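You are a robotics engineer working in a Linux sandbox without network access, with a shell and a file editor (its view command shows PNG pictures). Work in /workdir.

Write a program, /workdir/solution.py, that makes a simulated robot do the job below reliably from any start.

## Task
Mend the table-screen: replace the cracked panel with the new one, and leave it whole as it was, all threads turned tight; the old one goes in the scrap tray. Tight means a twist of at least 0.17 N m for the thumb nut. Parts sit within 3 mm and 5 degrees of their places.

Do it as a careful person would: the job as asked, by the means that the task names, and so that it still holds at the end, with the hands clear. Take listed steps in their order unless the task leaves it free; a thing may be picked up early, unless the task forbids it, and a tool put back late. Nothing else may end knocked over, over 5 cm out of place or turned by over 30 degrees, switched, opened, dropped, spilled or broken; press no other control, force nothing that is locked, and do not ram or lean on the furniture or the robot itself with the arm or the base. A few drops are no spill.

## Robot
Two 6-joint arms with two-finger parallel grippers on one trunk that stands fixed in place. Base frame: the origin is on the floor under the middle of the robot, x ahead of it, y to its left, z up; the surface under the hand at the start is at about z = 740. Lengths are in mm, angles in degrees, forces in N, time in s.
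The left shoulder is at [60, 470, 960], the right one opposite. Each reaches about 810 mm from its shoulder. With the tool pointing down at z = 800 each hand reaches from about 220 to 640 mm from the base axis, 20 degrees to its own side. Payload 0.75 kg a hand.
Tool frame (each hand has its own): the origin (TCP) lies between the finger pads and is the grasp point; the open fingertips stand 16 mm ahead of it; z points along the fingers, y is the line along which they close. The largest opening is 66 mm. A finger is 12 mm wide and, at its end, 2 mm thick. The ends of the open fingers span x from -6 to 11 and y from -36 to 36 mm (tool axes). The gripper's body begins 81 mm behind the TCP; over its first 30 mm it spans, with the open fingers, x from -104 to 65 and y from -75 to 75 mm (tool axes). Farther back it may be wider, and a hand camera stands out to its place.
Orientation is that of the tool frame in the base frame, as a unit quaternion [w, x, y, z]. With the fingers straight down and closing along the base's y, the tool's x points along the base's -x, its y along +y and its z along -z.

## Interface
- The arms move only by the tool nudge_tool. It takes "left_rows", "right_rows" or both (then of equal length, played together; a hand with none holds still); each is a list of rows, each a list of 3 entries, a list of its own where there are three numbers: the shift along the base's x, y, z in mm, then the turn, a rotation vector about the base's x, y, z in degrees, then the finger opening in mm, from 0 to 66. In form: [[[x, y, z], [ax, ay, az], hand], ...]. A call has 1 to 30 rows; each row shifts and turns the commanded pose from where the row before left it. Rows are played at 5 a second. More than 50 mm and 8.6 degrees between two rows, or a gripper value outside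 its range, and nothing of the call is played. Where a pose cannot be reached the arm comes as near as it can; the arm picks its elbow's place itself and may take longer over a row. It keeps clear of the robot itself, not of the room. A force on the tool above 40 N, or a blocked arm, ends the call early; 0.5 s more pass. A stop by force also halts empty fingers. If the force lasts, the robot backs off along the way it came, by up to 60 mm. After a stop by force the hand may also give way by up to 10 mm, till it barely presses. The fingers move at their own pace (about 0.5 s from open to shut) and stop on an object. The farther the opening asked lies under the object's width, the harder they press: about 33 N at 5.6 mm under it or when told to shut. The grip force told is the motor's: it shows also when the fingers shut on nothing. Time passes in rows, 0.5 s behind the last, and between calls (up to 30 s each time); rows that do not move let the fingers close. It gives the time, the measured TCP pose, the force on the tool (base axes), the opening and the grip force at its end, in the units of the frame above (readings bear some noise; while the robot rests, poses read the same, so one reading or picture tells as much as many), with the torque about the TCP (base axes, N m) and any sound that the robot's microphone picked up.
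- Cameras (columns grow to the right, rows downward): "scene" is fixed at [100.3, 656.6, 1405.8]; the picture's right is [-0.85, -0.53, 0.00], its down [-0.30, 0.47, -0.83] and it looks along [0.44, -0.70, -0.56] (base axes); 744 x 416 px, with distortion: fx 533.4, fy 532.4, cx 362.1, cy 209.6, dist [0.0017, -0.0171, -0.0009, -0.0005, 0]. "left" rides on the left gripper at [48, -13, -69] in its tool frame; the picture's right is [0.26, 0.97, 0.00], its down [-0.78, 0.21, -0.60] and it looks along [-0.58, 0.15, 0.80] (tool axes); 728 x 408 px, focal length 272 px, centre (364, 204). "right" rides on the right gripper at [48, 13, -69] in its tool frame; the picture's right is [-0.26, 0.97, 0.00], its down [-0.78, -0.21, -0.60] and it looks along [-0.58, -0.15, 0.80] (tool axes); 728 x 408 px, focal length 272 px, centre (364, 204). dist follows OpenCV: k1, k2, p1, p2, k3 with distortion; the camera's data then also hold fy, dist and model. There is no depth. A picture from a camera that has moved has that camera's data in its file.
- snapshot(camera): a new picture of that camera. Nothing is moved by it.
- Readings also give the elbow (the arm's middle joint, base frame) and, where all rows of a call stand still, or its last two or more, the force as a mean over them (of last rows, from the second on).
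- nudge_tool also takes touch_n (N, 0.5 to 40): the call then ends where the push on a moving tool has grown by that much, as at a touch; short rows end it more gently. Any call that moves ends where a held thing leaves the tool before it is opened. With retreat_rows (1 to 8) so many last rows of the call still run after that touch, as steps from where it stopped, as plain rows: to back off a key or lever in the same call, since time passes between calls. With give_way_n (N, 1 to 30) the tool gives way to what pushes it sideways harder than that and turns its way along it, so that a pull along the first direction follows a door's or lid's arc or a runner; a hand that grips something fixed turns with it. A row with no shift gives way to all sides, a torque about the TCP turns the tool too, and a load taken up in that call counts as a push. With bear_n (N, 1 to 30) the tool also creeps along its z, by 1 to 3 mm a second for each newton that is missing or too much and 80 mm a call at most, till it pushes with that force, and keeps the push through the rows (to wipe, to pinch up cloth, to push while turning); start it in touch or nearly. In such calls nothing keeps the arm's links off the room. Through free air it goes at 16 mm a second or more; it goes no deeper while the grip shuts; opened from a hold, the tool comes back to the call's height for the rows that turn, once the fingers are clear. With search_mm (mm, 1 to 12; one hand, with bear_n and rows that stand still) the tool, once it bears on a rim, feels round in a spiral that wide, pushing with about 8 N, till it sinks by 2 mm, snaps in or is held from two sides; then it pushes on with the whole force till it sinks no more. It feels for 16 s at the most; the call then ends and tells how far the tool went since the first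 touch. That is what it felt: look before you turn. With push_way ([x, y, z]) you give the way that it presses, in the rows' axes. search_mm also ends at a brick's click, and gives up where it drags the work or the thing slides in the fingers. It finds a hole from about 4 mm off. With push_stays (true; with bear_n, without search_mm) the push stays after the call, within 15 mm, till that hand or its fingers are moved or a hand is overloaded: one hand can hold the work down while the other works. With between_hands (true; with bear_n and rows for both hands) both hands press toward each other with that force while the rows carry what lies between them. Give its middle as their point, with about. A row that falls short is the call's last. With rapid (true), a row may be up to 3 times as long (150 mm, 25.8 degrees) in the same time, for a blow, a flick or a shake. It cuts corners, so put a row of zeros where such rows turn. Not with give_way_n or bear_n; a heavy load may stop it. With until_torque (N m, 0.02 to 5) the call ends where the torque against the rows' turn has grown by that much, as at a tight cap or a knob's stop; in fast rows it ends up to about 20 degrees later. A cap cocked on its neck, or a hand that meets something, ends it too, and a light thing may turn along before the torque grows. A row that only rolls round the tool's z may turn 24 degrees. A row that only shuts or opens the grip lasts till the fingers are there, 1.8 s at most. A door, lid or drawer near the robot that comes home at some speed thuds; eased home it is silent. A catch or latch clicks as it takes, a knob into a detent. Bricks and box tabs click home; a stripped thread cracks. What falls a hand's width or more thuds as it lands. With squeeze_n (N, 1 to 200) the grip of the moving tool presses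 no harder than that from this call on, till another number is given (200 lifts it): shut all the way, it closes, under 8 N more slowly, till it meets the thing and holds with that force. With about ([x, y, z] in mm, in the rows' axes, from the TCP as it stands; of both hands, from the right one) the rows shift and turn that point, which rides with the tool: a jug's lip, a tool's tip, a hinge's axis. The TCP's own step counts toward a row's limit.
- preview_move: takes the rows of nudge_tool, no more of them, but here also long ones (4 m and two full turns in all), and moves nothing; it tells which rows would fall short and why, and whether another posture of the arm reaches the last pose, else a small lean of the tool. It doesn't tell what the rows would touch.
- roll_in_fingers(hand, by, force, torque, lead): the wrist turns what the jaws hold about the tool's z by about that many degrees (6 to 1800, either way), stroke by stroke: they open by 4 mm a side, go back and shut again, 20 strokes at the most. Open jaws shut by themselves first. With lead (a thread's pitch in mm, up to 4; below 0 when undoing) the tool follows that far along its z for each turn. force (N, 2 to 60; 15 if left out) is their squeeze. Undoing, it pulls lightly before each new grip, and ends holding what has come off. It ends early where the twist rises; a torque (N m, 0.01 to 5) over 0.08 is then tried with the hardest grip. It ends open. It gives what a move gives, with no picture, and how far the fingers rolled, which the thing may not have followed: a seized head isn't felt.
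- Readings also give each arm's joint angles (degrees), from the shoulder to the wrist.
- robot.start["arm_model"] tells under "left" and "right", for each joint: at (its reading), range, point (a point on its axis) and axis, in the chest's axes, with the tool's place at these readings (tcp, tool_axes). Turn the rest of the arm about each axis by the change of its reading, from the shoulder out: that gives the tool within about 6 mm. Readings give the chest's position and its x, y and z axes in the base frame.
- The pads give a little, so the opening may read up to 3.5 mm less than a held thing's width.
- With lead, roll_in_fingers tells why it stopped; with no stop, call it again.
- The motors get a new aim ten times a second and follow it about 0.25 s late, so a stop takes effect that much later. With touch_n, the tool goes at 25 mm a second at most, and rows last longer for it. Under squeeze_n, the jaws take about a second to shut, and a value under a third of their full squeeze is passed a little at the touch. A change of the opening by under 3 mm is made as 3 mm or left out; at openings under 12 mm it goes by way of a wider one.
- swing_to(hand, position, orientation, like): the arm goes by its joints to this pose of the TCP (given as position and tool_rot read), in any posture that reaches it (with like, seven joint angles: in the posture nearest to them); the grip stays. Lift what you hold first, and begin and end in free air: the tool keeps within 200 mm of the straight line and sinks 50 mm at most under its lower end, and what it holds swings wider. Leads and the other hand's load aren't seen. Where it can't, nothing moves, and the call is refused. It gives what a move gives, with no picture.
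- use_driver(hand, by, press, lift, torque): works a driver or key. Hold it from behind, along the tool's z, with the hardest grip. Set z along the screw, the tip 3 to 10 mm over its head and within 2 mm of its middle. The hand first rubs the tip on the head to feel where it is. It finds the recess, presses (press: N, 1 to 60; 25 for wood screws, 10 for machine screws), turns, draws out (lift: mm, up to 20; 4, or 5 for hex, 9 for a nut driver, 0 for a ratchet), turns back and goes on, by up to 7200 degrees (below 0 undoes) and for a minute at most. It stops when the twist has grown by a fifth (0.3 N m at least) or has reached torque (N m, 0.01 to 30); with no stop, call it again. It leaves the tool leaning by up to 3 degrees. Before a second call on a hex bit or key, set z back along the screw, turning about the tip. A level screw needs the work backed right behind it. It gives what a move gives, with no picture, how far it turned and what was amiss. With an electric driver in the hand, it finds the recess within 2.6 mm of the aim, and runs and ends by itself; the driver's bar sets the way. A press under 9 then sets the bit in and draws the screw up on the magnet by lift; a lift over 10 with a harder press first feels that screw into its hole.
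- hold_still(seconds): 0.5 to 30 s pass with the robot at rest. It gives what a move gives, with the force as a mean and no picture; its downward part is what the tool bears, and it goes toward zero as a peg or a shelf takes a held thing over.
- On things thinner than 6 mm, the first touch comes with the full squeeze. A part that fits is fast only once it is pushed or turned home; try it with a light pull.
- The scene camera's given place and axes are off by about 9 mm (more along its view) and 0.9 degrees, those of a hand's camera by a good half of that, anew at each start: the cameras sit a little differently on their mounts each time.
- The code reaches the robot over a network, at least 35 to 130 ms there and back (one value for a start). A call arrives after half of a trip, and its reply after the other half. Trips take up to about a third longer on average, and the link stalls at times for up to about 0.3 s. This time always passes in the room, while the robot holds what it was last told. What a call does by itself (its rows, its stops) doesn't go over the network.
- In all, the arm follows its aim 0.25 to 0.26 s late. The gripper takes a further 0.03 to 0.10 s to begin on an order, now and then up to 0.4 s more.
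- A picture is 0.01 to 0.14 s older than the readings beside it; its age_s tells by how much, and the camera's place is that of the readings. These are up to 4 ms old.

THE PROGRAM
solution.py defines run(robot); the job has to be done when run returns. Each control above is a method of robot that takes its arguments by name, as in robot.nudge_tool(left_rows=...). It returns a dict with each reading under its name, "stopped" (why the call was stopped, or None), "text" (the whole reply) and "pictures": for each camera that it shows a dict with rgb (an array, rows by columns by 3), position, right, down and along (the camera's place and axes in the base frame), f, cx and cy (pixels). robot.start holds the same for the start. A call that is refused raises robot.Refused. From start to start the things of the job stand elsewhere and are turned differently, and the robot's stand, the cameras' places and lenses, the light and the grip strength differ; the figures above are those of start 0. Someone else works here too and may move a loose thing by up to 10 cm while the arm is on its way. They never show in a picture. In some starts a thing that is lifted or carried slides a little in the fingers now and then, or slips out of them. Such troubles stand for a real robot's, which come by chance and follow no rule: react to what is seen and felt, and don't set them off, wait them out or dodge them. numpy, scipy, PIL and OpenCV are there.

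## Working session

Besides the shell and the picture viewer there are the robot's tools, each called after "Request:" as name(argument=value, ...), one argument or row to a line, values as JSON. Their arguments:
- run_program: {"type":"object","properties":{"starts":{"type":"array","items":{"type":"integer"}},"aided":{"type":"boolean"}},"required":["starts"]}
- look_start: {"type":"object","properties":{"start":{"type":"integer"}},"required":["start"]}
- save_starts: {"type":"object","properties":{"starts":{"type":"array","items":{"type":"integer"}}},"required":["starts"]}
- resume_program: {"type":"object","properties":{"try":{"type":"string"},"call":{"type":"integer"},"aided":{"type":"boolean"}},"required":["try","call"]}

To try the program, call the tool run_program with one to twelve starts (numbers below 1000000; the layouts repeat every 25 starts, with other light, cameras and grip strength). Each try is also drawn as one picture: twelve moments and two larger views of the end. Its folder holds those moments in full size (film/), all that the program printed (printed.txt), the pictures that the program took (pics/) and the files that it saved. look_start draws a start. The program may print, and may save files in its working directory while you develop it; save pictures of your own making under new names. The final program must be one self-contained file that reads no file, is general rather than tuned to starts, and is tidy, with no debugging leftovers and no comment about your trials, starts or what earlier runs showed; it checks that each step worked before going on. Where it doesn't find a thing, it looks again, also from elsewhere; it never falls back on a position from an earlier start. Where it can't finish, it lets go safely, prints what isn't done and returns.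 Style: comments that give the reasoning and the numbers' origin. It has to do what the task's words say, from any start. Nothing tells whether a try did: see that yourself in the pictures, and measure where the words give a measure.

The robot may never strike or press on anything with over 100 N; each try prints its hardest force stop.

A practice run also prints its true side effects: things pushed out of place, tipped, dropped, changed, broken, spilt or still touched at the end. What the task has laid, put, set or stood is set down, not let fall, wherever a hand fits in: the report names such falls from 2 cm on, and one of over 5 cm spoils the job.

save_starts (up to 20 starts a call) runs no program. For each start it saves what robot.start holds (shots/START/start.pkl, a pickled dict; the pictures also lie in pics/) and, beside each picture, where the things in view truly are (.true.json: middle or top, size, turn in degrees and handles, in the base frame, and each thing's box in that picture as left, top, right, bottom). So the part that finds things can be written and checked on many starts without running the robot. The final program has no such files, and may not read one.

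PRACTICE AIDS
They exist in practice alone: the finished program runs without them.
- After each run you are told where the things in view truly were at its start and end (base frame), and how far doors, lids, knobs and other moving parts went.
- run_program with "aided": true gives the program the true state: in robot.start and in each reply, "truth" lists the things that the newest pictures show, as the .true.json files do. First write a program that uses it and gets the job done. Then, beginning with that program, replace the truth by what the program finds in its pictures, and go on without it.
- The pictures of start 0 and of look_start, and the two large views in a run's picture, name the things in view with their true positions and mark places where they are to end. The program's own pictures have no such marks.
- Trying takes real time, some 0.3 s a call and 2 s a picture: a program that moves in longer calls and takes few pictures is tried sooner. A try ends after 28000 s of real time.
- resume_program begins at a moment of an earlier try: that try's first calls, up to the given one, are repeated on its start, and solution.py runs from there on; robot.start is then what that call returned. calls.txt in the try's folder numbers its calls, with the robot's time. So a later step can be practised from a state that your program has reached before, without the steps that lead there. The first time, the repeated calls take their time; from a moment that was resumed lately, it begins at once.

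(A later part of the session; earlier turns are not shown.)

```bash
cd /workdir; ls; ls src dev; wc -l src/* dev/*.py; cat src/a_base.py src/b_shapes.py
```

```text
__pycache__
dev
pics
runs
shots
solution.py
src
start0
dev:
__pycache__
arm.py
ba.py
build.sh
col.py
crop.py
e1.py
e2.py
e3.py
e4.py
findtest.py
fing.pkl
fing.py
fric.py
fric2.py
g.png
gam019.png
gam026.png
gam028.png
grid.py
harness.py
lags.py
lay.py
lib.py
m1.png
m2.png
mont.py
paints.py
roll.py
stand.py
stats.py
t1.py
top.py
v0.py
views.pkl
views2.pkl
xlib.py

src:
a_base.py
b_shapes.py
c_camera.py
d_arm.py
e_scene.py
   79 src/a_base.py
  138 src/b_shapes.py
  216 src/c_camera.py
  266 src/d_arm.py
  283 src/e_scene.py
   27 dev/arm.py
   31 dev/ba.py
   23 dev/col.py
   11 dev/crop.py
   30 dev/e1.py
   14 dev/e2.py
   13 dev/e3.py
   20 dev/e4.py
   24 dev/findtest.py
  104 dev/fing.py
   32 dev/fric.py
   20 dev/fric2.py
   10 dev/grid.py
   64 dev/harness.py
   12 dev/lags.py
   14 dev/lay.py
    4 dev/lib.py
    8 dev/mont.py
   10 dev/paints.py
   23 dev/roll.py
   53 dev/stand.py
   39 dev/stats.py
   20 dev/t1.py
   30 dev/top.py
   87 dev/v0.py
   53 dev/xlib.py
 1758 total
from functools import lru_cache
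from itertools import product

import cv2
import numpy as np
from scipy.ndimage import map_coordinates
from scipy.spatial.transform import Rotation

# Lengths are in mm and angles in degrees. A pose is a 4 x 4 matrix. A twist is a small change
# of pose: three turns, then three shifts.
RAD = np.pi / 180
UP = np.array([0.0, 0.0, 1.0])
DOWN = np.diag([-1.0, 1.0, -1.0])  # fingers straight down, closing along the base's y
inv = np.linalg.inv
norm = np.linalg.norm


class Trouble(Exception):
    """A step that did not work; the text says what was seen or felt."""


def turn(vector):
    return Rotation.from_rotvec(vector, degrees=True).as_matrix()


def turn_of(matrix):
    return Rotation.from_matrix(matrix).as_rotvec(degrees=True)


def pose(place=(0, 0, 0), axes=None):
    out = np.eye(4)
    out[:3, 3] = place
    if axes is not None:
        out[:3, :3] = axes
    return out


def upright(x, y, z, yaw):
    return pose((x, y, z), turn(UP * yaw))


def yaw_of(frame):
    return np.degrees(np.arctan2(frame[1, 0], frame[0, 0]))


def tilt_of(frame):
    return np.degrees(np.arccos(min(1.0, abs(frame[2, 2]))))


def shifted(frame, by):
    return pose(by) @ frame


def apply(frame, points):
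    return np.asarray(points, float) @ frame[:3, :3].T + frame[:3, 3]


def between(start, end):
    """The twist from one pose to another, in base axes, about the poses' own origin."""
    return np.r_[turn_of(end[:3, :3] @ start[:3, :3].T), end[:3, 3] - start[:3, 3]]


def twisted(frame, twist):
    """The pose after a twist that is given in its own axes."""
    return frame @ pose(twist[3:], turn(twist[:3]))


def carry(frame):
    """The matrix that restates a twist in the frame's own axes as one of its parent frame."""
    out = np.zeros((6, 6))
    out[:3, :3] = out[3:, 3:] = frame[:3, :3]
    out[3:, :3] = np.cross(frame[:3, 3], frame[:3, :3].T).T * RAD
    return out


def wrap(angle, period=360.0):
    return (angle + period / 2) % period - period / 2


# ---------------------------------------------------------------------------------------------
# Shapes. Each thing is a few convex prisms, sized from close pictures of it.
# ---------------------------------------------------------------------------------------------
NOTHING, GREEN, CREAM, BRASS, BLACK, WOOD, OTHER = range(7)

TABLE = 740.0
STUD_Y = 88.0       # the studs stand this far either side of the screen's middle
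BASE_TOP = 20.0     # heights above the table: the foot of the panel,
POST_TOP = 140.0    # the posts' ends, on which the rail lies,
RAIL_TOP = 152.0    # the rail's top, on which the nuts bear,
STUD_TOP = 165.0    # and the tips of the studs
NUT_HIGH = 15.0
PANEL_HALF, PANEL_HIGH = 80.5, 118.0
HOLDER_FLOOR = 8.0  # the new panel stands this high in its holder
TRAY_FLOOR, TRAY_RIM = 4.0, 30.0


class Prism:
    """A convex outline drawn out along one axis, with sample points on its edges and faces."""

    def __init__(self, outline, span, paint, axis=2, trust=1.0):
        outline = np.asarray(outline, float)
        following = np.roll(outline, -1, 0)
        if np.sum(outline[:, 0] * following[:, 1] - outline[:, 1] * following[:, 0]) < 0:
            outline = outline[::-1]
        n = len(outline)
        side = np.roll(outline, -1, 0) - outline
        outward = np.c_[side[:, 1], -side[:, 0]] / norm(side, axis=1)[:, None]
        low, high = sorted(span)
        self.corners = np.roll(np.r_[np.c_[outline, np.full(n, low)],
                                     np.c_[outline, np.full(n, high)]], axis + 1, 1)
        self.normals = np.roll(np.r_[np.c_[outward, np.zeros(n)], [[0, 0, -1], [0, 0, 1]]],
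                               axis + 1, 1)
        self.levels = np.r_[(outward * outline).sum(1), -low, high]
        self.paint, self.trust = paint, trust
        self.middle = self.corners.mean(0)
        self.radius = norm(self.corners - self.middle, axis=1).max()
        # An edge is two corners and the two faces that meet in it; it gets a point every 4 mm.
        i = np.arange(n)
        j = (i + 1) % n
        edges = np.r_[np.c_[i, j, i, np.full(n, n)], np.c_[i + n, j + n, i, np.full(n, n + 1)],
                      np.c_[j, j + n, i, j]]
        points, steps, faces = [], [], []
        for a, b, *pair in edges:
            along = self.corners[b] - self.corners[a]
            count = max(1, round(norm(along) / 4))
            points += [self.corners[a] + along * (k + 0.5) / count for k in range(count)]
            steps += [along / count] * count
            faces += [pair] * count
        self.points, self.steps, self.faces = np.array(points), np.array(steps), np.array(faces)

    def patches(self, random):
        """Random points on the faces, about one to 150 mm2, and their normals times their areas."""
        n = len(self.corners) // 2
        i = np.arange(n)
        j = (i + 1) % n
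        triangles = np.r_[np.c_[i, j, j + n, i], np.c_[i, i + n, j + n, i],
                          np.c_[0 * i, i, j, 0 * i + n], np.c_[0 * i + n, i + n, j + n, 0 * i + n + 1]]
        corners = self.corners[triangles[:, :3]]
        areas = norm(np.cross(corners[:, 1] - corners[:, 0], corners[:, 2] - corners[:, 0]), axis=1) / 2
        count = int(np.clip(areas.sum() / 150, 40, 250))
        pick = np.searchsorted(np.cumsum(areas), (np.arange(count) + 0.5) / count * areas.sum())
        points = np.einsum("nk,nkd->nd", random.dirichlet([1, 1, 1], count), corners[pick])
        return points, self.normals[triangles[pick, 3]] * areas.sum() / count

    def gap(self, points):
        """How far points (in the prism's frame) lie outside; never more than the true gap."""
        return (points @ self.normals.T - self.levels).max(-1)


def box(x, y, z, paint, trust=1.0):
    return Prism([(x[0], y[0]), (x[1], y[0]), (x[1], y[1]), (x[0], y[1])], z, paint, 2, trust)


def disc(y, radius, z, paint, trust=1.0, sides=32):
    angle = np.arange(sides) * 2 * np.pi / sides
    return Prism(np.c_[radius * np.cos(angle), y + radius * np.sin(angle)], z, paint, 2, trust)


def stand_shape():
    # The base's edges are rounded and its long sides are beaded, so its outline counts less.
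    parts = [box((-40.1, 40.1), (-108.9, 108.9), (3, 17), GREEN, 0.4),
             box((-37, 37), (-106, 106), (0, BASE_TOP), GREEN, 0),
             box((-42, 42), (-105, 105), (7, 13), OTHER, 0)]
    height = (BASE_TOP, POST_TOP)
    for side in (1, -1):
        cheek = (side * 73.3, side * 81.5)
        parts += [box((-10.7, 10.7), (side * 81.5, side * 97.7), height, GREEN),
                  box((-10.7, -3.6), cheek, height, GREEN), box((3.6, 10.7), cheek, height, GREEN),
                  disc(side * STUD_Y, 3, (POST_TOP, STUD_TOP), OTHER, 0, 8)]
    return parts


def rail_shape():
    angle = np.linspace(0, np.pi, 17)
    crest = np.c_[48 * np.cos(angle), 12 + 16.8 * np.sin(angle)]
    return [box((-11.8, 11.8), (-103.8, 103.8), (0.1, 11.9), GREEN),
            Prism(crest, (-5.2, 5.2), GREEN, 0, 0.4)]


def nut_shape():
    # The twelve-sided head, 25 mm over its corners, is taken as round; a collar lies under it.
    return [disc(0, 12.2, (4.5, NUT_HIGH), BRASS), disc(0, 7.9, (0, 4.5), BRASS, 0.5, 16)]


def panel_shape():
    return [box((-3, 3), (-PANEL_HALF, PANEL_HALF), (0, PANEL_HIGH), CREAM)]


def holder_shape():
    """The slotted holder, in the frame of the panel that stands in it."""
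    return [box((-35, 35), (-50, 50), (-HOLDER_FLOOR, 0), OTHER, 0),
            box((-14, 14), (-50, 50), (0, 30 - HOLDER_FLOOR), OTHER, 0)]


def tray_shape():
    """220 x 170 mm, long side along x, with rounded corners."""
    outline = [(sx * x, sy * y) for sx, sy, order in ((1, 1, 1), (-1, 1, -1), (-1, -1, 1), (1, -1, -1))
               for x, y in ((110, 74), (107, 82), (99, 85))[::order]]
    return [Prism(outline, (0, TRAY_RIM), BLACK, 2, 0.3)]


@lru_cache
def gripper_shape(opening):
    """The fingers, the camera, the body and the wrist of a gripper, in its tool frame."""
    parts = [box((-104, 65), (-75, 75), (-111, -81), OTHER, 0),
             box((-104, 80), (-80, 80), (-150, -111), OTHER, 0),
             box((-50, 50), (-50, 50), (-240, -150), OTHER, 0),
             box((30, 75), (-40, 40), (-81, -58), OTHER, 0)]
    for side in (1, -1):
        inner = side * opening / 2
        parts += [Prism([(16, -2), (16, 9), (0, 12), (0, -8)], (inner, inner + side * 9), OTHER, 1, 0),
                  Prism([(0, -8), (0, 12), (-27, 18), (-27, -17)], (inner, inner + side * 21), OTHER, 1, 0),
                  Prism([(-27, -17), (-27, 18), (-42, 24), (-81, 24), (-81, -35)],
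                        (inner + side * 3, inner + side * 45), OTHER, 1, 0)]
    return parts
```

```bash
cd /workdir; cat src/c_camera.py src/d_arm.py
```

```text
# ---------------------------------------------------------------------------------------------
# Pictures
# ---------------------------------------------------------------------------------------------
# The three straight edges that a finger shows to its own hand's camera (outer, inner and tip),
# in tool axes for the finger on the +y side of a shut gripper. They were triangulated from
# pictures at several openings. Behind them: which side of each edge is the finger.
FINGER_EDGES = np.array([[[8.56, 2.21, 15], [16.71, 19.36, -25]],
                         [[-1.15, -0.14, 15], [-23.32, 6.07, -45]],
                         [[7.5, -0.04, 15.34], [-1.0, -0.21, 14.96]]])
FINGER_SIDES = np.array([1, -1, -1])
FINGER_HULLS = [np.array([[8.6, 2.2, 15.3], [8.6, 0, 15.3], [-1.2, -0.2, 15.3], [-1.2, 2.2, 15.3],
                          [-27, 7, -55], [17.5, 21, -29], [17.5, 4.5, -29], [-27, 33, -55]]),
                np.array([[17.5, 21, -29], [17.5, 4.5, -29], [-27, 7, -55], [24, 6, -42],
                          [24, 27, -42], [24, 6, -58], [24, 45, -52], [-27, 45, -62],
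                          [-27, 7, -75], [10, 7, -70]])]
TIP = 15.5  # the fingertips' way ahead of the TCP


def finger(points, side, opening):
    return (points + [0, opening / 2, 0]) * [1, side, 1]


def sample(image, pixels):
    return map_coordinates(image, [pixels[..., 1], pixels[..., 0]], order=1, mode="nearest")


def ramp(value, zero, one):
    return np.clip((value - zero) / (one - zero), 0, 1)


class Camera:
    """A hand's camera: its lens, and its mount (its pose in the tool frame)."""

    def __init__(self, picture, tool):
        axes = Rotation.from_matrix(np.c_[picture["right"], picture["down"], picture["along"]])
        self.told = inv(tool) @ pose(picture["position"], axes.as_matrix())
        self.mount = self.told
        self.f = picture["f"]
        self.centre = np.array([picture["cx"], picture["cy"]]) - 0.5
        self.size = np.array(picture["rgb"].shape[1::-1])

    def pixel(self, points):
        return points[..., :2] / np.maximum(points[..., 2:], 1.0) * self.f + self.centre

    def ray(self, pixels):
        return np.c_[(pixels - self.centre) / self.f, np.ones(len(pixels))]

    def slope(self, points, normals):
        """How far a point's image moves along the normal for a twist in the camera's frame."""
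        depth = points[:, 2:]
        pull = self.f / depth * np.c_[normals, -(normals * points[:, :2]).sum(1) / depth[:, 0]]
        return np.c_[np.cross(points, pull) * RAD, pull]

    def finger_mask(self, opening):
        mask = np.zeros(self.size[::-1], np.uint8)
        for side in (1, -1):
            for hull in FINGER_HULLS:
                points = apply(inv(self.mount), finger(hull, side, opening))
                points[:, 2] = np.maximum(points[:, 2], 6)
                cv2.fillConvexPoly(mask, cv2.convexHull(np.int32(self.pixel(points))), 1)
        return cv2.dilate(mask, cv2.getStructuringElement(cv2.MORPH_ELLIPSE, (9, 9)))

    def _finger_points(self, mount, opening):
        """Points on the fingers' edges (camera frame), with the image normals that point out."""
        points, normals = [], []
        for side in (1, -1):
            for edge, inside, count in zip(FINGER_EDGES, FINGER_SIDES, (30, 30, 8)):
                a, b = apply(inv(mount), finger(edge, side, opening))
                along = self.pixel(b) - self.pixel(a)
                points.append(a + (b - a) * np.linspace(0.06, 0.9, count)[:, None])
                normals.append(np.tile(along[::-1] * [1, -1] * inside * side / norm(along), (count, 1)))
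        return np.concatenate(points), np.concatenate(normals)

    def calibrate(self, shots):
        """Find the true mount from pictures (rgb, opening) of the hand's own open fingers."""
        greys = [(cv2.GaussianBlur(rgb.astype(np.float32).mean(2), (0, 0), 0.6), opening)
                 for rgb, opening in shots]
        # The mount is off by some 5 mm, most along the view: first try all shifts to 3 times that.
        across = np.arange(-11, 11.1, 1.0)
        shifts = np.stack(np.meshgrid(across, across, np.arange(-18, 18.1, 2)), -1).reshape(-1, 3)
        score = 0
        for grey, opening in greys:
            points, normals = (part[::3] for part in self._finger_points(self.told, opening))
            dark = np.minimum(cv2.GaussianBlur(grey, (0, 0), 1), 110)
            at = self.pixel(points - shifts[:, None])
            score = score + (sample(dark, at + 3 * normals) - sample(dark, at - 3 * normals)).sum(1)
        off = np.r_[0, 0, 0, shifts[score.argmax()]]
        prior = np.diag(1 / np.array([0.35, 0.35, 0.35, 4, 4, 6]) ** 2)
        for reach in (6, 4, 3, 2, 2, 2):
            hessian, gradient, misses = prior.copy(), prior @ off, []
            for grey, opening in greys:
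                points, normals = self._finger_points(twisted(self.told, off), opening)
                steps = np.arange(-reach - 2, reach + 2.1, 0.25)
                profile = sample(grey, self.pixel(points)[:, None] + steps[:, None] * normals[:, None])
                rise = np.gradient(profile, axis=1) * 4
                peak = rise[:, 8:-8].argmax(1) + 8
                rows, window = np.arange(len(points))[:, None], peak[:, None] + np.arange(-5, 6)
                top = rise[rows, window]
                weight = np.maximum(top - 0.4 * top[:, 5:6], 0) + 1e-9
                miss = (weight * steps[window]).sum(1) / weight.sum(1)
                good = (top[:, 5] > 8) & (profile[rows[:, 0], peak - 8] < 95)
                slope = self.slope(points, normals)
                trust = good / (0.4 ** 2 + (2 * miss / reach) ** 2 * 0.64)
                hessian += slope.T @ (slope * trust[:, None])
                gradient += slope.T @ (trust * miss)
                misses.append(np.where(good, np.abs(miss), 9))
            off = off - np.linalg.solve(hessian, gradient)
        self.mount = twisted(self.told, off)
        return np.mean(np.concatenate(misses) < 0.6)


class Shot:
    """One picture, with how much each pixel looks like each paint (0 to 1)."""

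    def __init__(self, camera, rgb, opening):
        self.camera = camera
        self.rgb = rgb.astype(np.float32)
        self.mask = camera.finger_mask(opening)
        soft = cv2.GaussianBlur(self.rgb, (0, 0), 0.8) + 6
        # The fingers are a neutral grey in every picture, so they give the camera's colour cast.
        grey = soft[(cv2.erode(self.mask, np.ones((25, 25), np.uint8)) > 0) & (soft.mean(2) < 95)]
        cast = np.median(grey, 0) if len(grey) else np.full(3, 48.0)
        # Measured as (log green/red, log green/blue) against that grey: green paint (0.19, 0.31),
        # brass (-0.21, 0.71), table (-0.16, 0.32), paper (0, 0), panel from (0, 0.12) in the
        # light to (-0.09, 0.3) in the shade, and its petals (-0.4, 0).
        a = np.log(soft[..., 1] / soft[..., 0] * cast[0] / cast[1])
        b = np.log(soft[..., 1] / soft[..., 2] * cast[2] / cast[1])
        light = soft[..., 1] / cast[1]
        self.a, self.b, self.light = a, b, light
        plain = ramp(a, -0.125, -0.085) * ramp(b, 0.45, 0.36)
        petal = ramp(b - a / 2, 0.33, 0.27) * ramp(a, -0.5, -0.44)
        self.paint = {
            GREEN: ramp(np.minimum(a, b), 0.06, 0.15),
            CREAM: (np.maximum(plain, petal) * ramp(a, 0.13, 0.06) * ramp(b - a / 3, 0.04, 0.08)
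                    * ramp(light, 1.4, 2.0)),
            BRASS: ramp(b, 0.42, 0.6) * ramp(a, 0.02, -0.06),
            BLACK: ramp(np.hypot(a, b), 0.22, 0.12) * ramp(light, 2.6, 2.0),
            WOOD: (ramp(a, -0.05, -0.1) * ramp(a, -0.36, -0.3) * ramp(b, 0.14, 0.2)
                   * ramp(b, 0.58, 0.5))}

    def free(self, pixels, border=4):
        """Which pixels lie in the picture and aren't behind the hand's own fingers."""
        inside = ((pixels > border) & (pixels < self.camera.size - 1 - border)).all(-1)
        at = np.int32(np.where(inside[..., None], pixels + 0.5, 0))
        return inside & (self.mask[at[..., 1], at[..., 0]] == 0)

    def find_edges(self, outline, reach):
        """For each outline point, the way (pixels, outward) to its paint's edge, and if found."""
        steps = np.arange(-reach - 2.5, reach + 2.6, 0.5)
        line = outline.pixels[:, None] + steps[:, None] * outline.normals[:, None]
        along = outline.normals[:, None, ::-1] * [-1, 1]
        colour = sum(np.stack([sample(self.rgb[..., c], line + k * along) for c in range(3)], -1)
                     for k in (-1, 0, 1)) / 3
        like = np.zeros(line.shape[:2])
        for paint in np.unique(outline.paint):
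            these = outline.paint == paint
            like[these] = sample(self.paint[paint], line[these])
        # The paint says which edge is meant; the colour's half-way point says where it lies.
        drop = (like[:, :-10] + like[:, 2:-8] - like[:, 8:-2] - like[:, 10:]) / 2 * outline.sign[:, None]
        change = norm(colour[:, 2:] - colour[:, :-2], axis=2)[:, 4:-4]
        steps = steps[5:-5]
        best = (np.clip(drop, 0, 1) ** 2 * np.sqrt(change) * np.exp(-(steps / reach) ** 2 / 4)).argmax(1)
        rows = np.arange(len(best))
        window = colour[rows[:, None], best[:, None] + np.arange(11)]
        contrast = window[:, -2:].mean(1) - window[:, :2].mean(1)
        rise = np.diff((window * contrast[:, None]).sum(2), axis=1)
        weight = np.maximum(rise - 0.35 * rise.max(1, keepdims=True), 0) + 1e-9
        way = steps[best] + (weight * (np.arange(10) - 4.5) / 2).sum(1) / weight.sum(1)
        return way, (drop[rows, best] > 0.35) & (norm(contrast, axis=1) > 12)


def first_hit(solids, rays):
    """Depth and index of the first solid (prism, pose in the camera's frame) on each ray."""
    depth, index = np.full(len(rays), np.inf), np.full(len(rays), -1)
    for k, (prism, frame) in enumerate(solids):
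        normals = prism.normals @ frame[:3, :3].T
        facing = rays @ normals.T
        facing[np.abs(facing) < 1e-9] = 1e-9
        cut = (prism.levels + normals @ frame[:3, 3]) / facing
        enter = np.where(facing < 0, cut, 0).max(1)
        hit = (enter > 0) & (enter < np.where(facing > 0, cut, np.inf).min(1)) & (enter < depth)
        depth[hit], index[hit] = enter[hit], k
    return depth, index


class Outline:
    """The points of some solids' outlines at which a change of paint ought to be seen."""

    def __init__(self, shot, solids, wanted):
        camera, rows = shot.camera, [np.zeros((0, 7))]
        for k in wanted:
            prism, frame = solids[k]
            front = prism.levels + prism.normals @ frame[:3, :3].T @ frame[:3, 3] < 0
            rim = front[prism.faces[:, 0]] != front[prism.faces[:, 1]]
            points, steps = apply(frame, prism.points[rim]), prism.steps[rim] @ frame[:3, :3].T
            plane = np.cross(points, steps)
            plane *= -np.sign(plane @ apply(frame, prism.middle))[:, None]
            length = norm(camera.pixel(points + steps) - camera.pixel(points), axis=1)
            rows.append(np.c_[points, plane[:, :2] / (norm(plane[:, :2], axis=1)[:, None] + 1e-9),
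                              prism.trust * np.minimum(1, length / 5), np.full(len(points), k)])
        rows = np.concatenate(rows)
        rows = rows[(rows[:, 2] > 20) & (rows[:, 5] > 0.03) & shot.free(camera.pixel(rows[:, :3]))]
        pixels, normals, solid = camera.pixel(rows[:, :3]), rows[:, 3:5], rows[:, 6].astype(int)
        paints = np.array([prism.paint for prism, _ in solids] + [NOTHING])
        (_, inner), (_, edge), (beyond, outer), (_, farther) = (
            first_hit(solids, camera.ray(pixels + way * normals)) for way in (-3, -0.3, 0.5, 3))
        own, other = paints[solid], paints[outer]
        keep = ((edge == solid) & (paints[inner] == own) & (other != own) & (other != OTHER)
                & (paints[farther] == other) & (beyond > rows[:, 2] - 2.5))
        self.points, self.pixels, self.normals = rows[keep, :3], pixels[keep], normals[keep]
        self.weight, self.solid = rows[keep, 5], solid[keep]
        # Green is the surest paint, so an edge against green is sought as the start of green.
        self.paint = np.where(other == GREEN, GREEN, own)[keep]
        self.sign = np.where(other == GREEN, -1, 1)[keep]


# ---------------------------------------------------------------------------------------------
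# Arms
# ---------------------------------------------------------------------------------------------
JOINTS = [0, 1, 3, 4, 5, 6]  # of the seven that are read; the third is fixed
# From shoulder to wrist is 606 mm with the elbow straight. The last 13 mm take 24 degrees of
# the elbow, where the arm is no longer to be steered finely.
REACH = 593.0


class Friction:
    """How far each joint stops short of its aim: a sag by its load, and friction against its way.

    The lag is the sum of five terms, each with a factor that a Kalman filter learns: the load,
    the way, the way times the load, and two more that hold only near the present posture.
    """
    HALF = np.array([0.17, 0.75, 0.4, 0.2, 0.2, 0.22])  # usual friction, in degrees of lag

    def __init__(self):
        self.factors = np.zeros((6, 5))
        self.factors[:, 1] = self.HALF
        self.factors[1:3, 0] = 0.6
        self.cov = np.array([np.diag(np.square(half * np.array([1, 0.4, 0.3, 0.3, 0.1]))) for half in self.HALF])

    @staticmethod
    def terms(load, way):
        return np.c_[load, way, way * np.abs(load), np.ones(6), way]

    def lag(self, load, way):
        return (self.terms(load, way) * self.factors).sum(1)

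    def forget(self, travel):
        """What holds near one posture fades over some 20 degrees of travel."""
        kept = np.exp(-travel / 20)
        fade = np.array([1, 1, 1, kept, kept])
        self.factors *= fade
        self.cov *= np.outer(fade, fade)
        self.cov += (1.01 - kept ** 2) * self.HALF[:, None, None] ** 2 * np.diag([0, 0, 0, 0.2, 0.1]) ** 2

    def learn(self, load, way, lag, moved):
        terms = self.terms(load, way)
        miss = np.clip(lag - self.lag(load, way), -1, 1)
        for j in np.flatnonzero(way):
            if abs(moved[j]) < 0.01:
                miss[j] += 0.15 * way[j] * self.HALF[j]  # it has not moved: the friction is still higher
            gain = self.cov[j] @ terms[j] / (terms[j] @ self.cov[j] @ terms[j] + 0.1 ** 2)
            self.factors[j] += gain * miss[j]
            self.cov[j] -= np.outer(gain, terms[j] @ self.cov[j])


class Arm:
    """One arm. Joint readings are off by constant offsets, which the Scene learns from pictures.

    Each joint also stops short of its aim by its friction, up to a degree (8 mm at the hand).
    The arm keeps track of its aim and of that lag both ways, and aims beyond by just as much.
    """

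    def __init__(self, robot, name):
        start = robot.start
        model = start["arm_model"][name]
        chest = pose(start["chest position"], np.array(start["chest axes"]).T)
        self.robot, self.name = robot, name
        self.side = 1 if name == "left" else -1
        self.axes = np.array(model["axis"])[JOINTS] @ chest[:3, :3].T
        self.axes /= norm(self.axes, axis=1)[:, None]
        self.pivots = apply(chest, np.array(model["point"])[JOINTS])
        self.at = np.array(model["at"])[JOINTS]
        self.limits = np.array(model["range"])[JOINTS]
        self.rest = chest @ pose(model["tcp"], Rotation.from_matrix(np.array(model["tool_axes"]).T).as_matrix())
        self.shoulder = self.pivots[1]
        self.hand_length = norm(self.rest[:3, 3] - self.pivots[4])
        self.offsets = np.zeros(6)
        self.slack = np.eye(4)  # what the offsets leave unexplained at this posture
        self.travel = 0.0       # joint travel since the last picture
        self.read(start)
        self.camera = Camera(start["pictures"][name], self.forward(self.q)[0])
        self.opening = 66.0
        self.friction = Friction()
        self.aim, self.command = self.q.copy(), self.forward(self.q)[0]

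    # -- geometry --

    def forward(self, q):
        """The tool's pose at these joint angles, and its twist for a degree of each joint."""
        frame, axes, pivots = np.eye(4), [], []
        for axis, pivot, spin in zip(self.axes, self.pivots, turn(self.axes * (q - self.at)[:, None])):
            axes.append(frame[:3, :3] @ axis)
            pivots.append(frame[:3, :3] @ pivot + frame[:3, 3])
            frame = frame @ pose(pivot - spin @ pivot, spin)
        tool = frame @ self.rest
        return tool, np.r_[np.array(axes).T, np.cross(axes, tool[:3, 3] - np.array(pivots)).T * RAD]

    def stretch(self, tool):
        return norm(tool[:3, 3] - self.hand_length * tool[:3, 2] - self.shoulder)

    def solve(self, tool, seed):
        """The joint angles nearest to the seed that give this pose, or None."""
        if self.stretch(tool) > REACH + 10:
            return None
        q = np.array(seed, float)
        scale = np.array([4, 4, 4, 1, 1, 1.0])
        for _ in range(60):
            now, slopes = self.forward(q)
            miss = between(now, tool) * scale
            if norm(miss) < 0.01:
                return q
            slopes = slopes * scale[:, None]
            step = np.linalg.solve(slopes.T @ slopes + 0.01 * np.eye(6), slopes.T @ miss)
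            q += step * min(1, 15 / np.abs(step).max())
        return None

    def posture(self, tool, seed=None):
        """Joint readings that put the tool truly there, clear of the joints' limits, or None."""
        q = self.solve(tool @ inv(self.slack), (self.q if seed is None else seed) + self.offsets)
        if q is None:
            return None
        q -= self.offsets
        if abs(q[5]) > 180:
            q[5] = wrap(q[5])
        inside = (q > self.limits[:, 0] + 2).all() and (q < self.limits[:, 1] - 2).all()
        return q if inside else None

    def tool_at(self, q):
        return self.forward(q + self.offsets)[0] @ self.slack

    def world(self):
        return self.tool_at(self.q)

    def read(self, reply):
        def get(key):
            return np.array(reply[self.name + "_" + key], float)
        # Angles are told to 0.1 degree, the place to 0.1 mm: together they are finer than either.
        told = pose(get("position"), Rotation.from_quat(np.roll(get("tool_rot"), -1)).as_matrix())
        q = get("joint angles")[JOINTS]
        tool, slopes = self.forward(q)
        weight = np.array([0.25, 0.25, 0.25, 0.1, 0.1, 0.1])
        q += np.linalg.solve(slopes.T @ (slopes * weight[:, None]) + np.eye(6),
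                             slopes.T @ (weight * between(tool, told)))
        if hasattr(self, "q"):
            self.travel += norm((q - self.q) * [1, 1, 1, 1, 1, 0.3])
        self.q = q
        self.width, self.squeeze = float(get("grip_width")), float(get("grasp_force"))
        self.twist = float(get("torque") @ told[:3, 2])

    # -- motion --

    def loads(self, q):
        """Gravity's torque on each joint, as a share of about the most that it can be."""
        tool, slopes = self.forward(q)
        sink = slopes[5] / RAD + np.cross(slopes[:3].T, -0.6 * self.hand_length * tool[:3, 2])[:, 2]
        return sink / [530, 530, 300, 80, 80, 80]

    def row_to(self, aim, opening):
        """The row that takes the command to this aim. The robot rounds shifts to 0.1 mm."""
        step = between(self.command, self.forward(aim)[0])
        shift, spin = np.round(step[3:], 1), np.round(step[:3], 2)
        self.command = pose(self.command[:3, 3] + shift, turn(spin) @ self.command[:3, :3])
        self.aim, self.opening = np.array(aim), opening
        return [shift.tolist(), spin.tolist(), float(opening)]

    def send(self, aims, openings=None, **options):
        """Play joint aims, one a row. Returns why the robot stopped early, or None."""
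        if openings is None:
            openings = [self.opening] * len(aims)
        for k in range(0, len(aims), 30):
            rows = [self.row_to(aim, opening) for aim, opening in zip(aims[k:k + 30], openings[k:])]
            reply = self.robot.nudge_tool(**{self.name + "_rows": rows}, **options)
            self.read(reply)
            self.reply = reply
            if reply["stopped"]:
                return reply["stopped"]
        return None

    def swing(self, tool):
        """Go by swing_to, which also makes the robot's aim known again."""
        q = self.posture(tool)
        told = self.forward(q)[0]
        quaternion = np.roll(Rotation.from_matrix(told[:3, :3]).as_quat(), 1)
        self.reply = self.robot.swing_to(hand=self.name, position=told[:3, 3].tolist(), orientation=quaternion.tolist(),
                                         like=np.insert(q, 2, 0).tolist())
        self.read(self.reply)
        self.aim, self.command = q, told

    def follow(self, path, opening=None, learn=True):
        """Go through these joint readings, one a row, and leave the joints at ease."""
        before = self.q.copy()
        steps = np.diff([before] + list(path), axis=0)
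        # A joint that has under 0.04 degrees to go (0.3 mm at the hand) is left alone.
        live = np.abs(np.array(path) - before).max(0) > 0.04
        way, aims = np.zeros(6), []
        for k, q in enumerate(path):
            ahead = steps[k:k + 2].sum(0)
            way = np.where(live & (np.abs(ahead) > 0.003), np.sign(ahead), way)
            lag = self.friction.lag(self.loads(q), way)
            if k == 0 and len(path) > 1:
                aims.append(before + lag)  # the first row only takes up the friction
            aims.append(q + lag)
        pull, load = aims[-1], self.loads(path[-1])
        aims += [pull, path[-1] + self.friction.lag(load, 0 * way)]
        # Rows may be 50 mm and 8.6 degrees long.
        fine, last = [], self.aim
        for aim in aims:
            step = between(self.forward(last)[0], self.forward(aim)[0])
            count = int(max(norm(step[:3]) / 8.3, norm(step[3:]) / 48)) + 1
            fine += [last + (aim - last) * (k + 1) / count for k in range(count)]
            last = aim
        stopped = self.send(fine, None if opening is None else [opening] * len(fine))
        if stopped:
            raise Trouble(f"the {self.name} arm was stopped: {stopped}")
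        self.friction.forget(norm(self.q - before))
        self.note = before, path[-1], self.q.copy(), pull, way, load, len(path), steps[-1]
        if learn:
            self.friction.learn(load, way, pull - self.q, self.q - before)

    @staticmethod
    def paced(count):
        """Fractions of the way for so many full rows, with a gentle start and end."""
        pace = np.array([1.0] if count <= 1 else [0.5] + [1.0] * (count - 1) + [0.5, 0.2])
        return np.cumsum(pace) / pace.sum()

    def line_path(self, goal, speed=100.0, spin=30.0, start=None):
        start = self.q if start is None else start
        here = self.tool_at(start)
        step = between(here, goal)
        count = int(np.ceil(5 * max(norm(step[3:]) / speed, norm(step[:3]) / spin)))
        path, q = [], start
        for part in self.paced(count):
            q = self.posture(pose(here[:3, 3] + part * step[3:], turn(part * step[:3]) @ here[:3, :3]), q)
            if q is None:
                raise Trouble(f"the {self.name} arm can't reach {np.round(goal[:3, 3])}")
            path.append(q)
        return path

    def line(self, goal, speed=100.0, opening=None, learn=True):
        """Move the tool in a straight line (speed in mm/s)."""
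        self.follow(self.line_path(goal, speed), opening, learn)

    def go(self, goal, opening=None, speed=200.0):
        """Move by the joints, which keeps them inside their limits."""
        q = self.posture(goal)
        if q is None:
            raise Trouble(f"the {self.name} arm can't reach {np.round(goal[:3, 3])}")
        step = between(self.world(), goal)
        count = int(np.ceil(max(5 * norm(step[3:]) / speed, max(norm(step[:3]), np.abs(q - self.q).max()) / 7.5)))
        self.follow([self.q + (q - self.q) * part for part in self.paced(count)], opening)

    def settle(self, goal, within=0.6, tries=4):
        """Correct till the tool is at the goal. Returns how far off it stays."""
        for k in range(tries + 1):
            miss = between(self.world(), goal)
            off = max(norm(miss[3:]), 1.5 * norm(miss[:3]))
            if off < within or k == tries:
                return off
            self.line(goal, 30)

    def grip(self, opening, force=None, rows=3):
        options = {} if force is None else {"squeeze_n": force}
        self.send([self.aim] * rows, [opening] * rows, **options)

    def roll(self, by, step=23.0, **options):
        """Turn the last joint alone, so that friction holds the rest of the arm where it is."""
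        count = int(np.ceil(abs(by) / step))
        start = self.aim.copy()
        stopped = self.send([start + [0, 0, 0, 0, 0, by * (k + 1) / count] for k in range(count)], **options)
        return stopped
```

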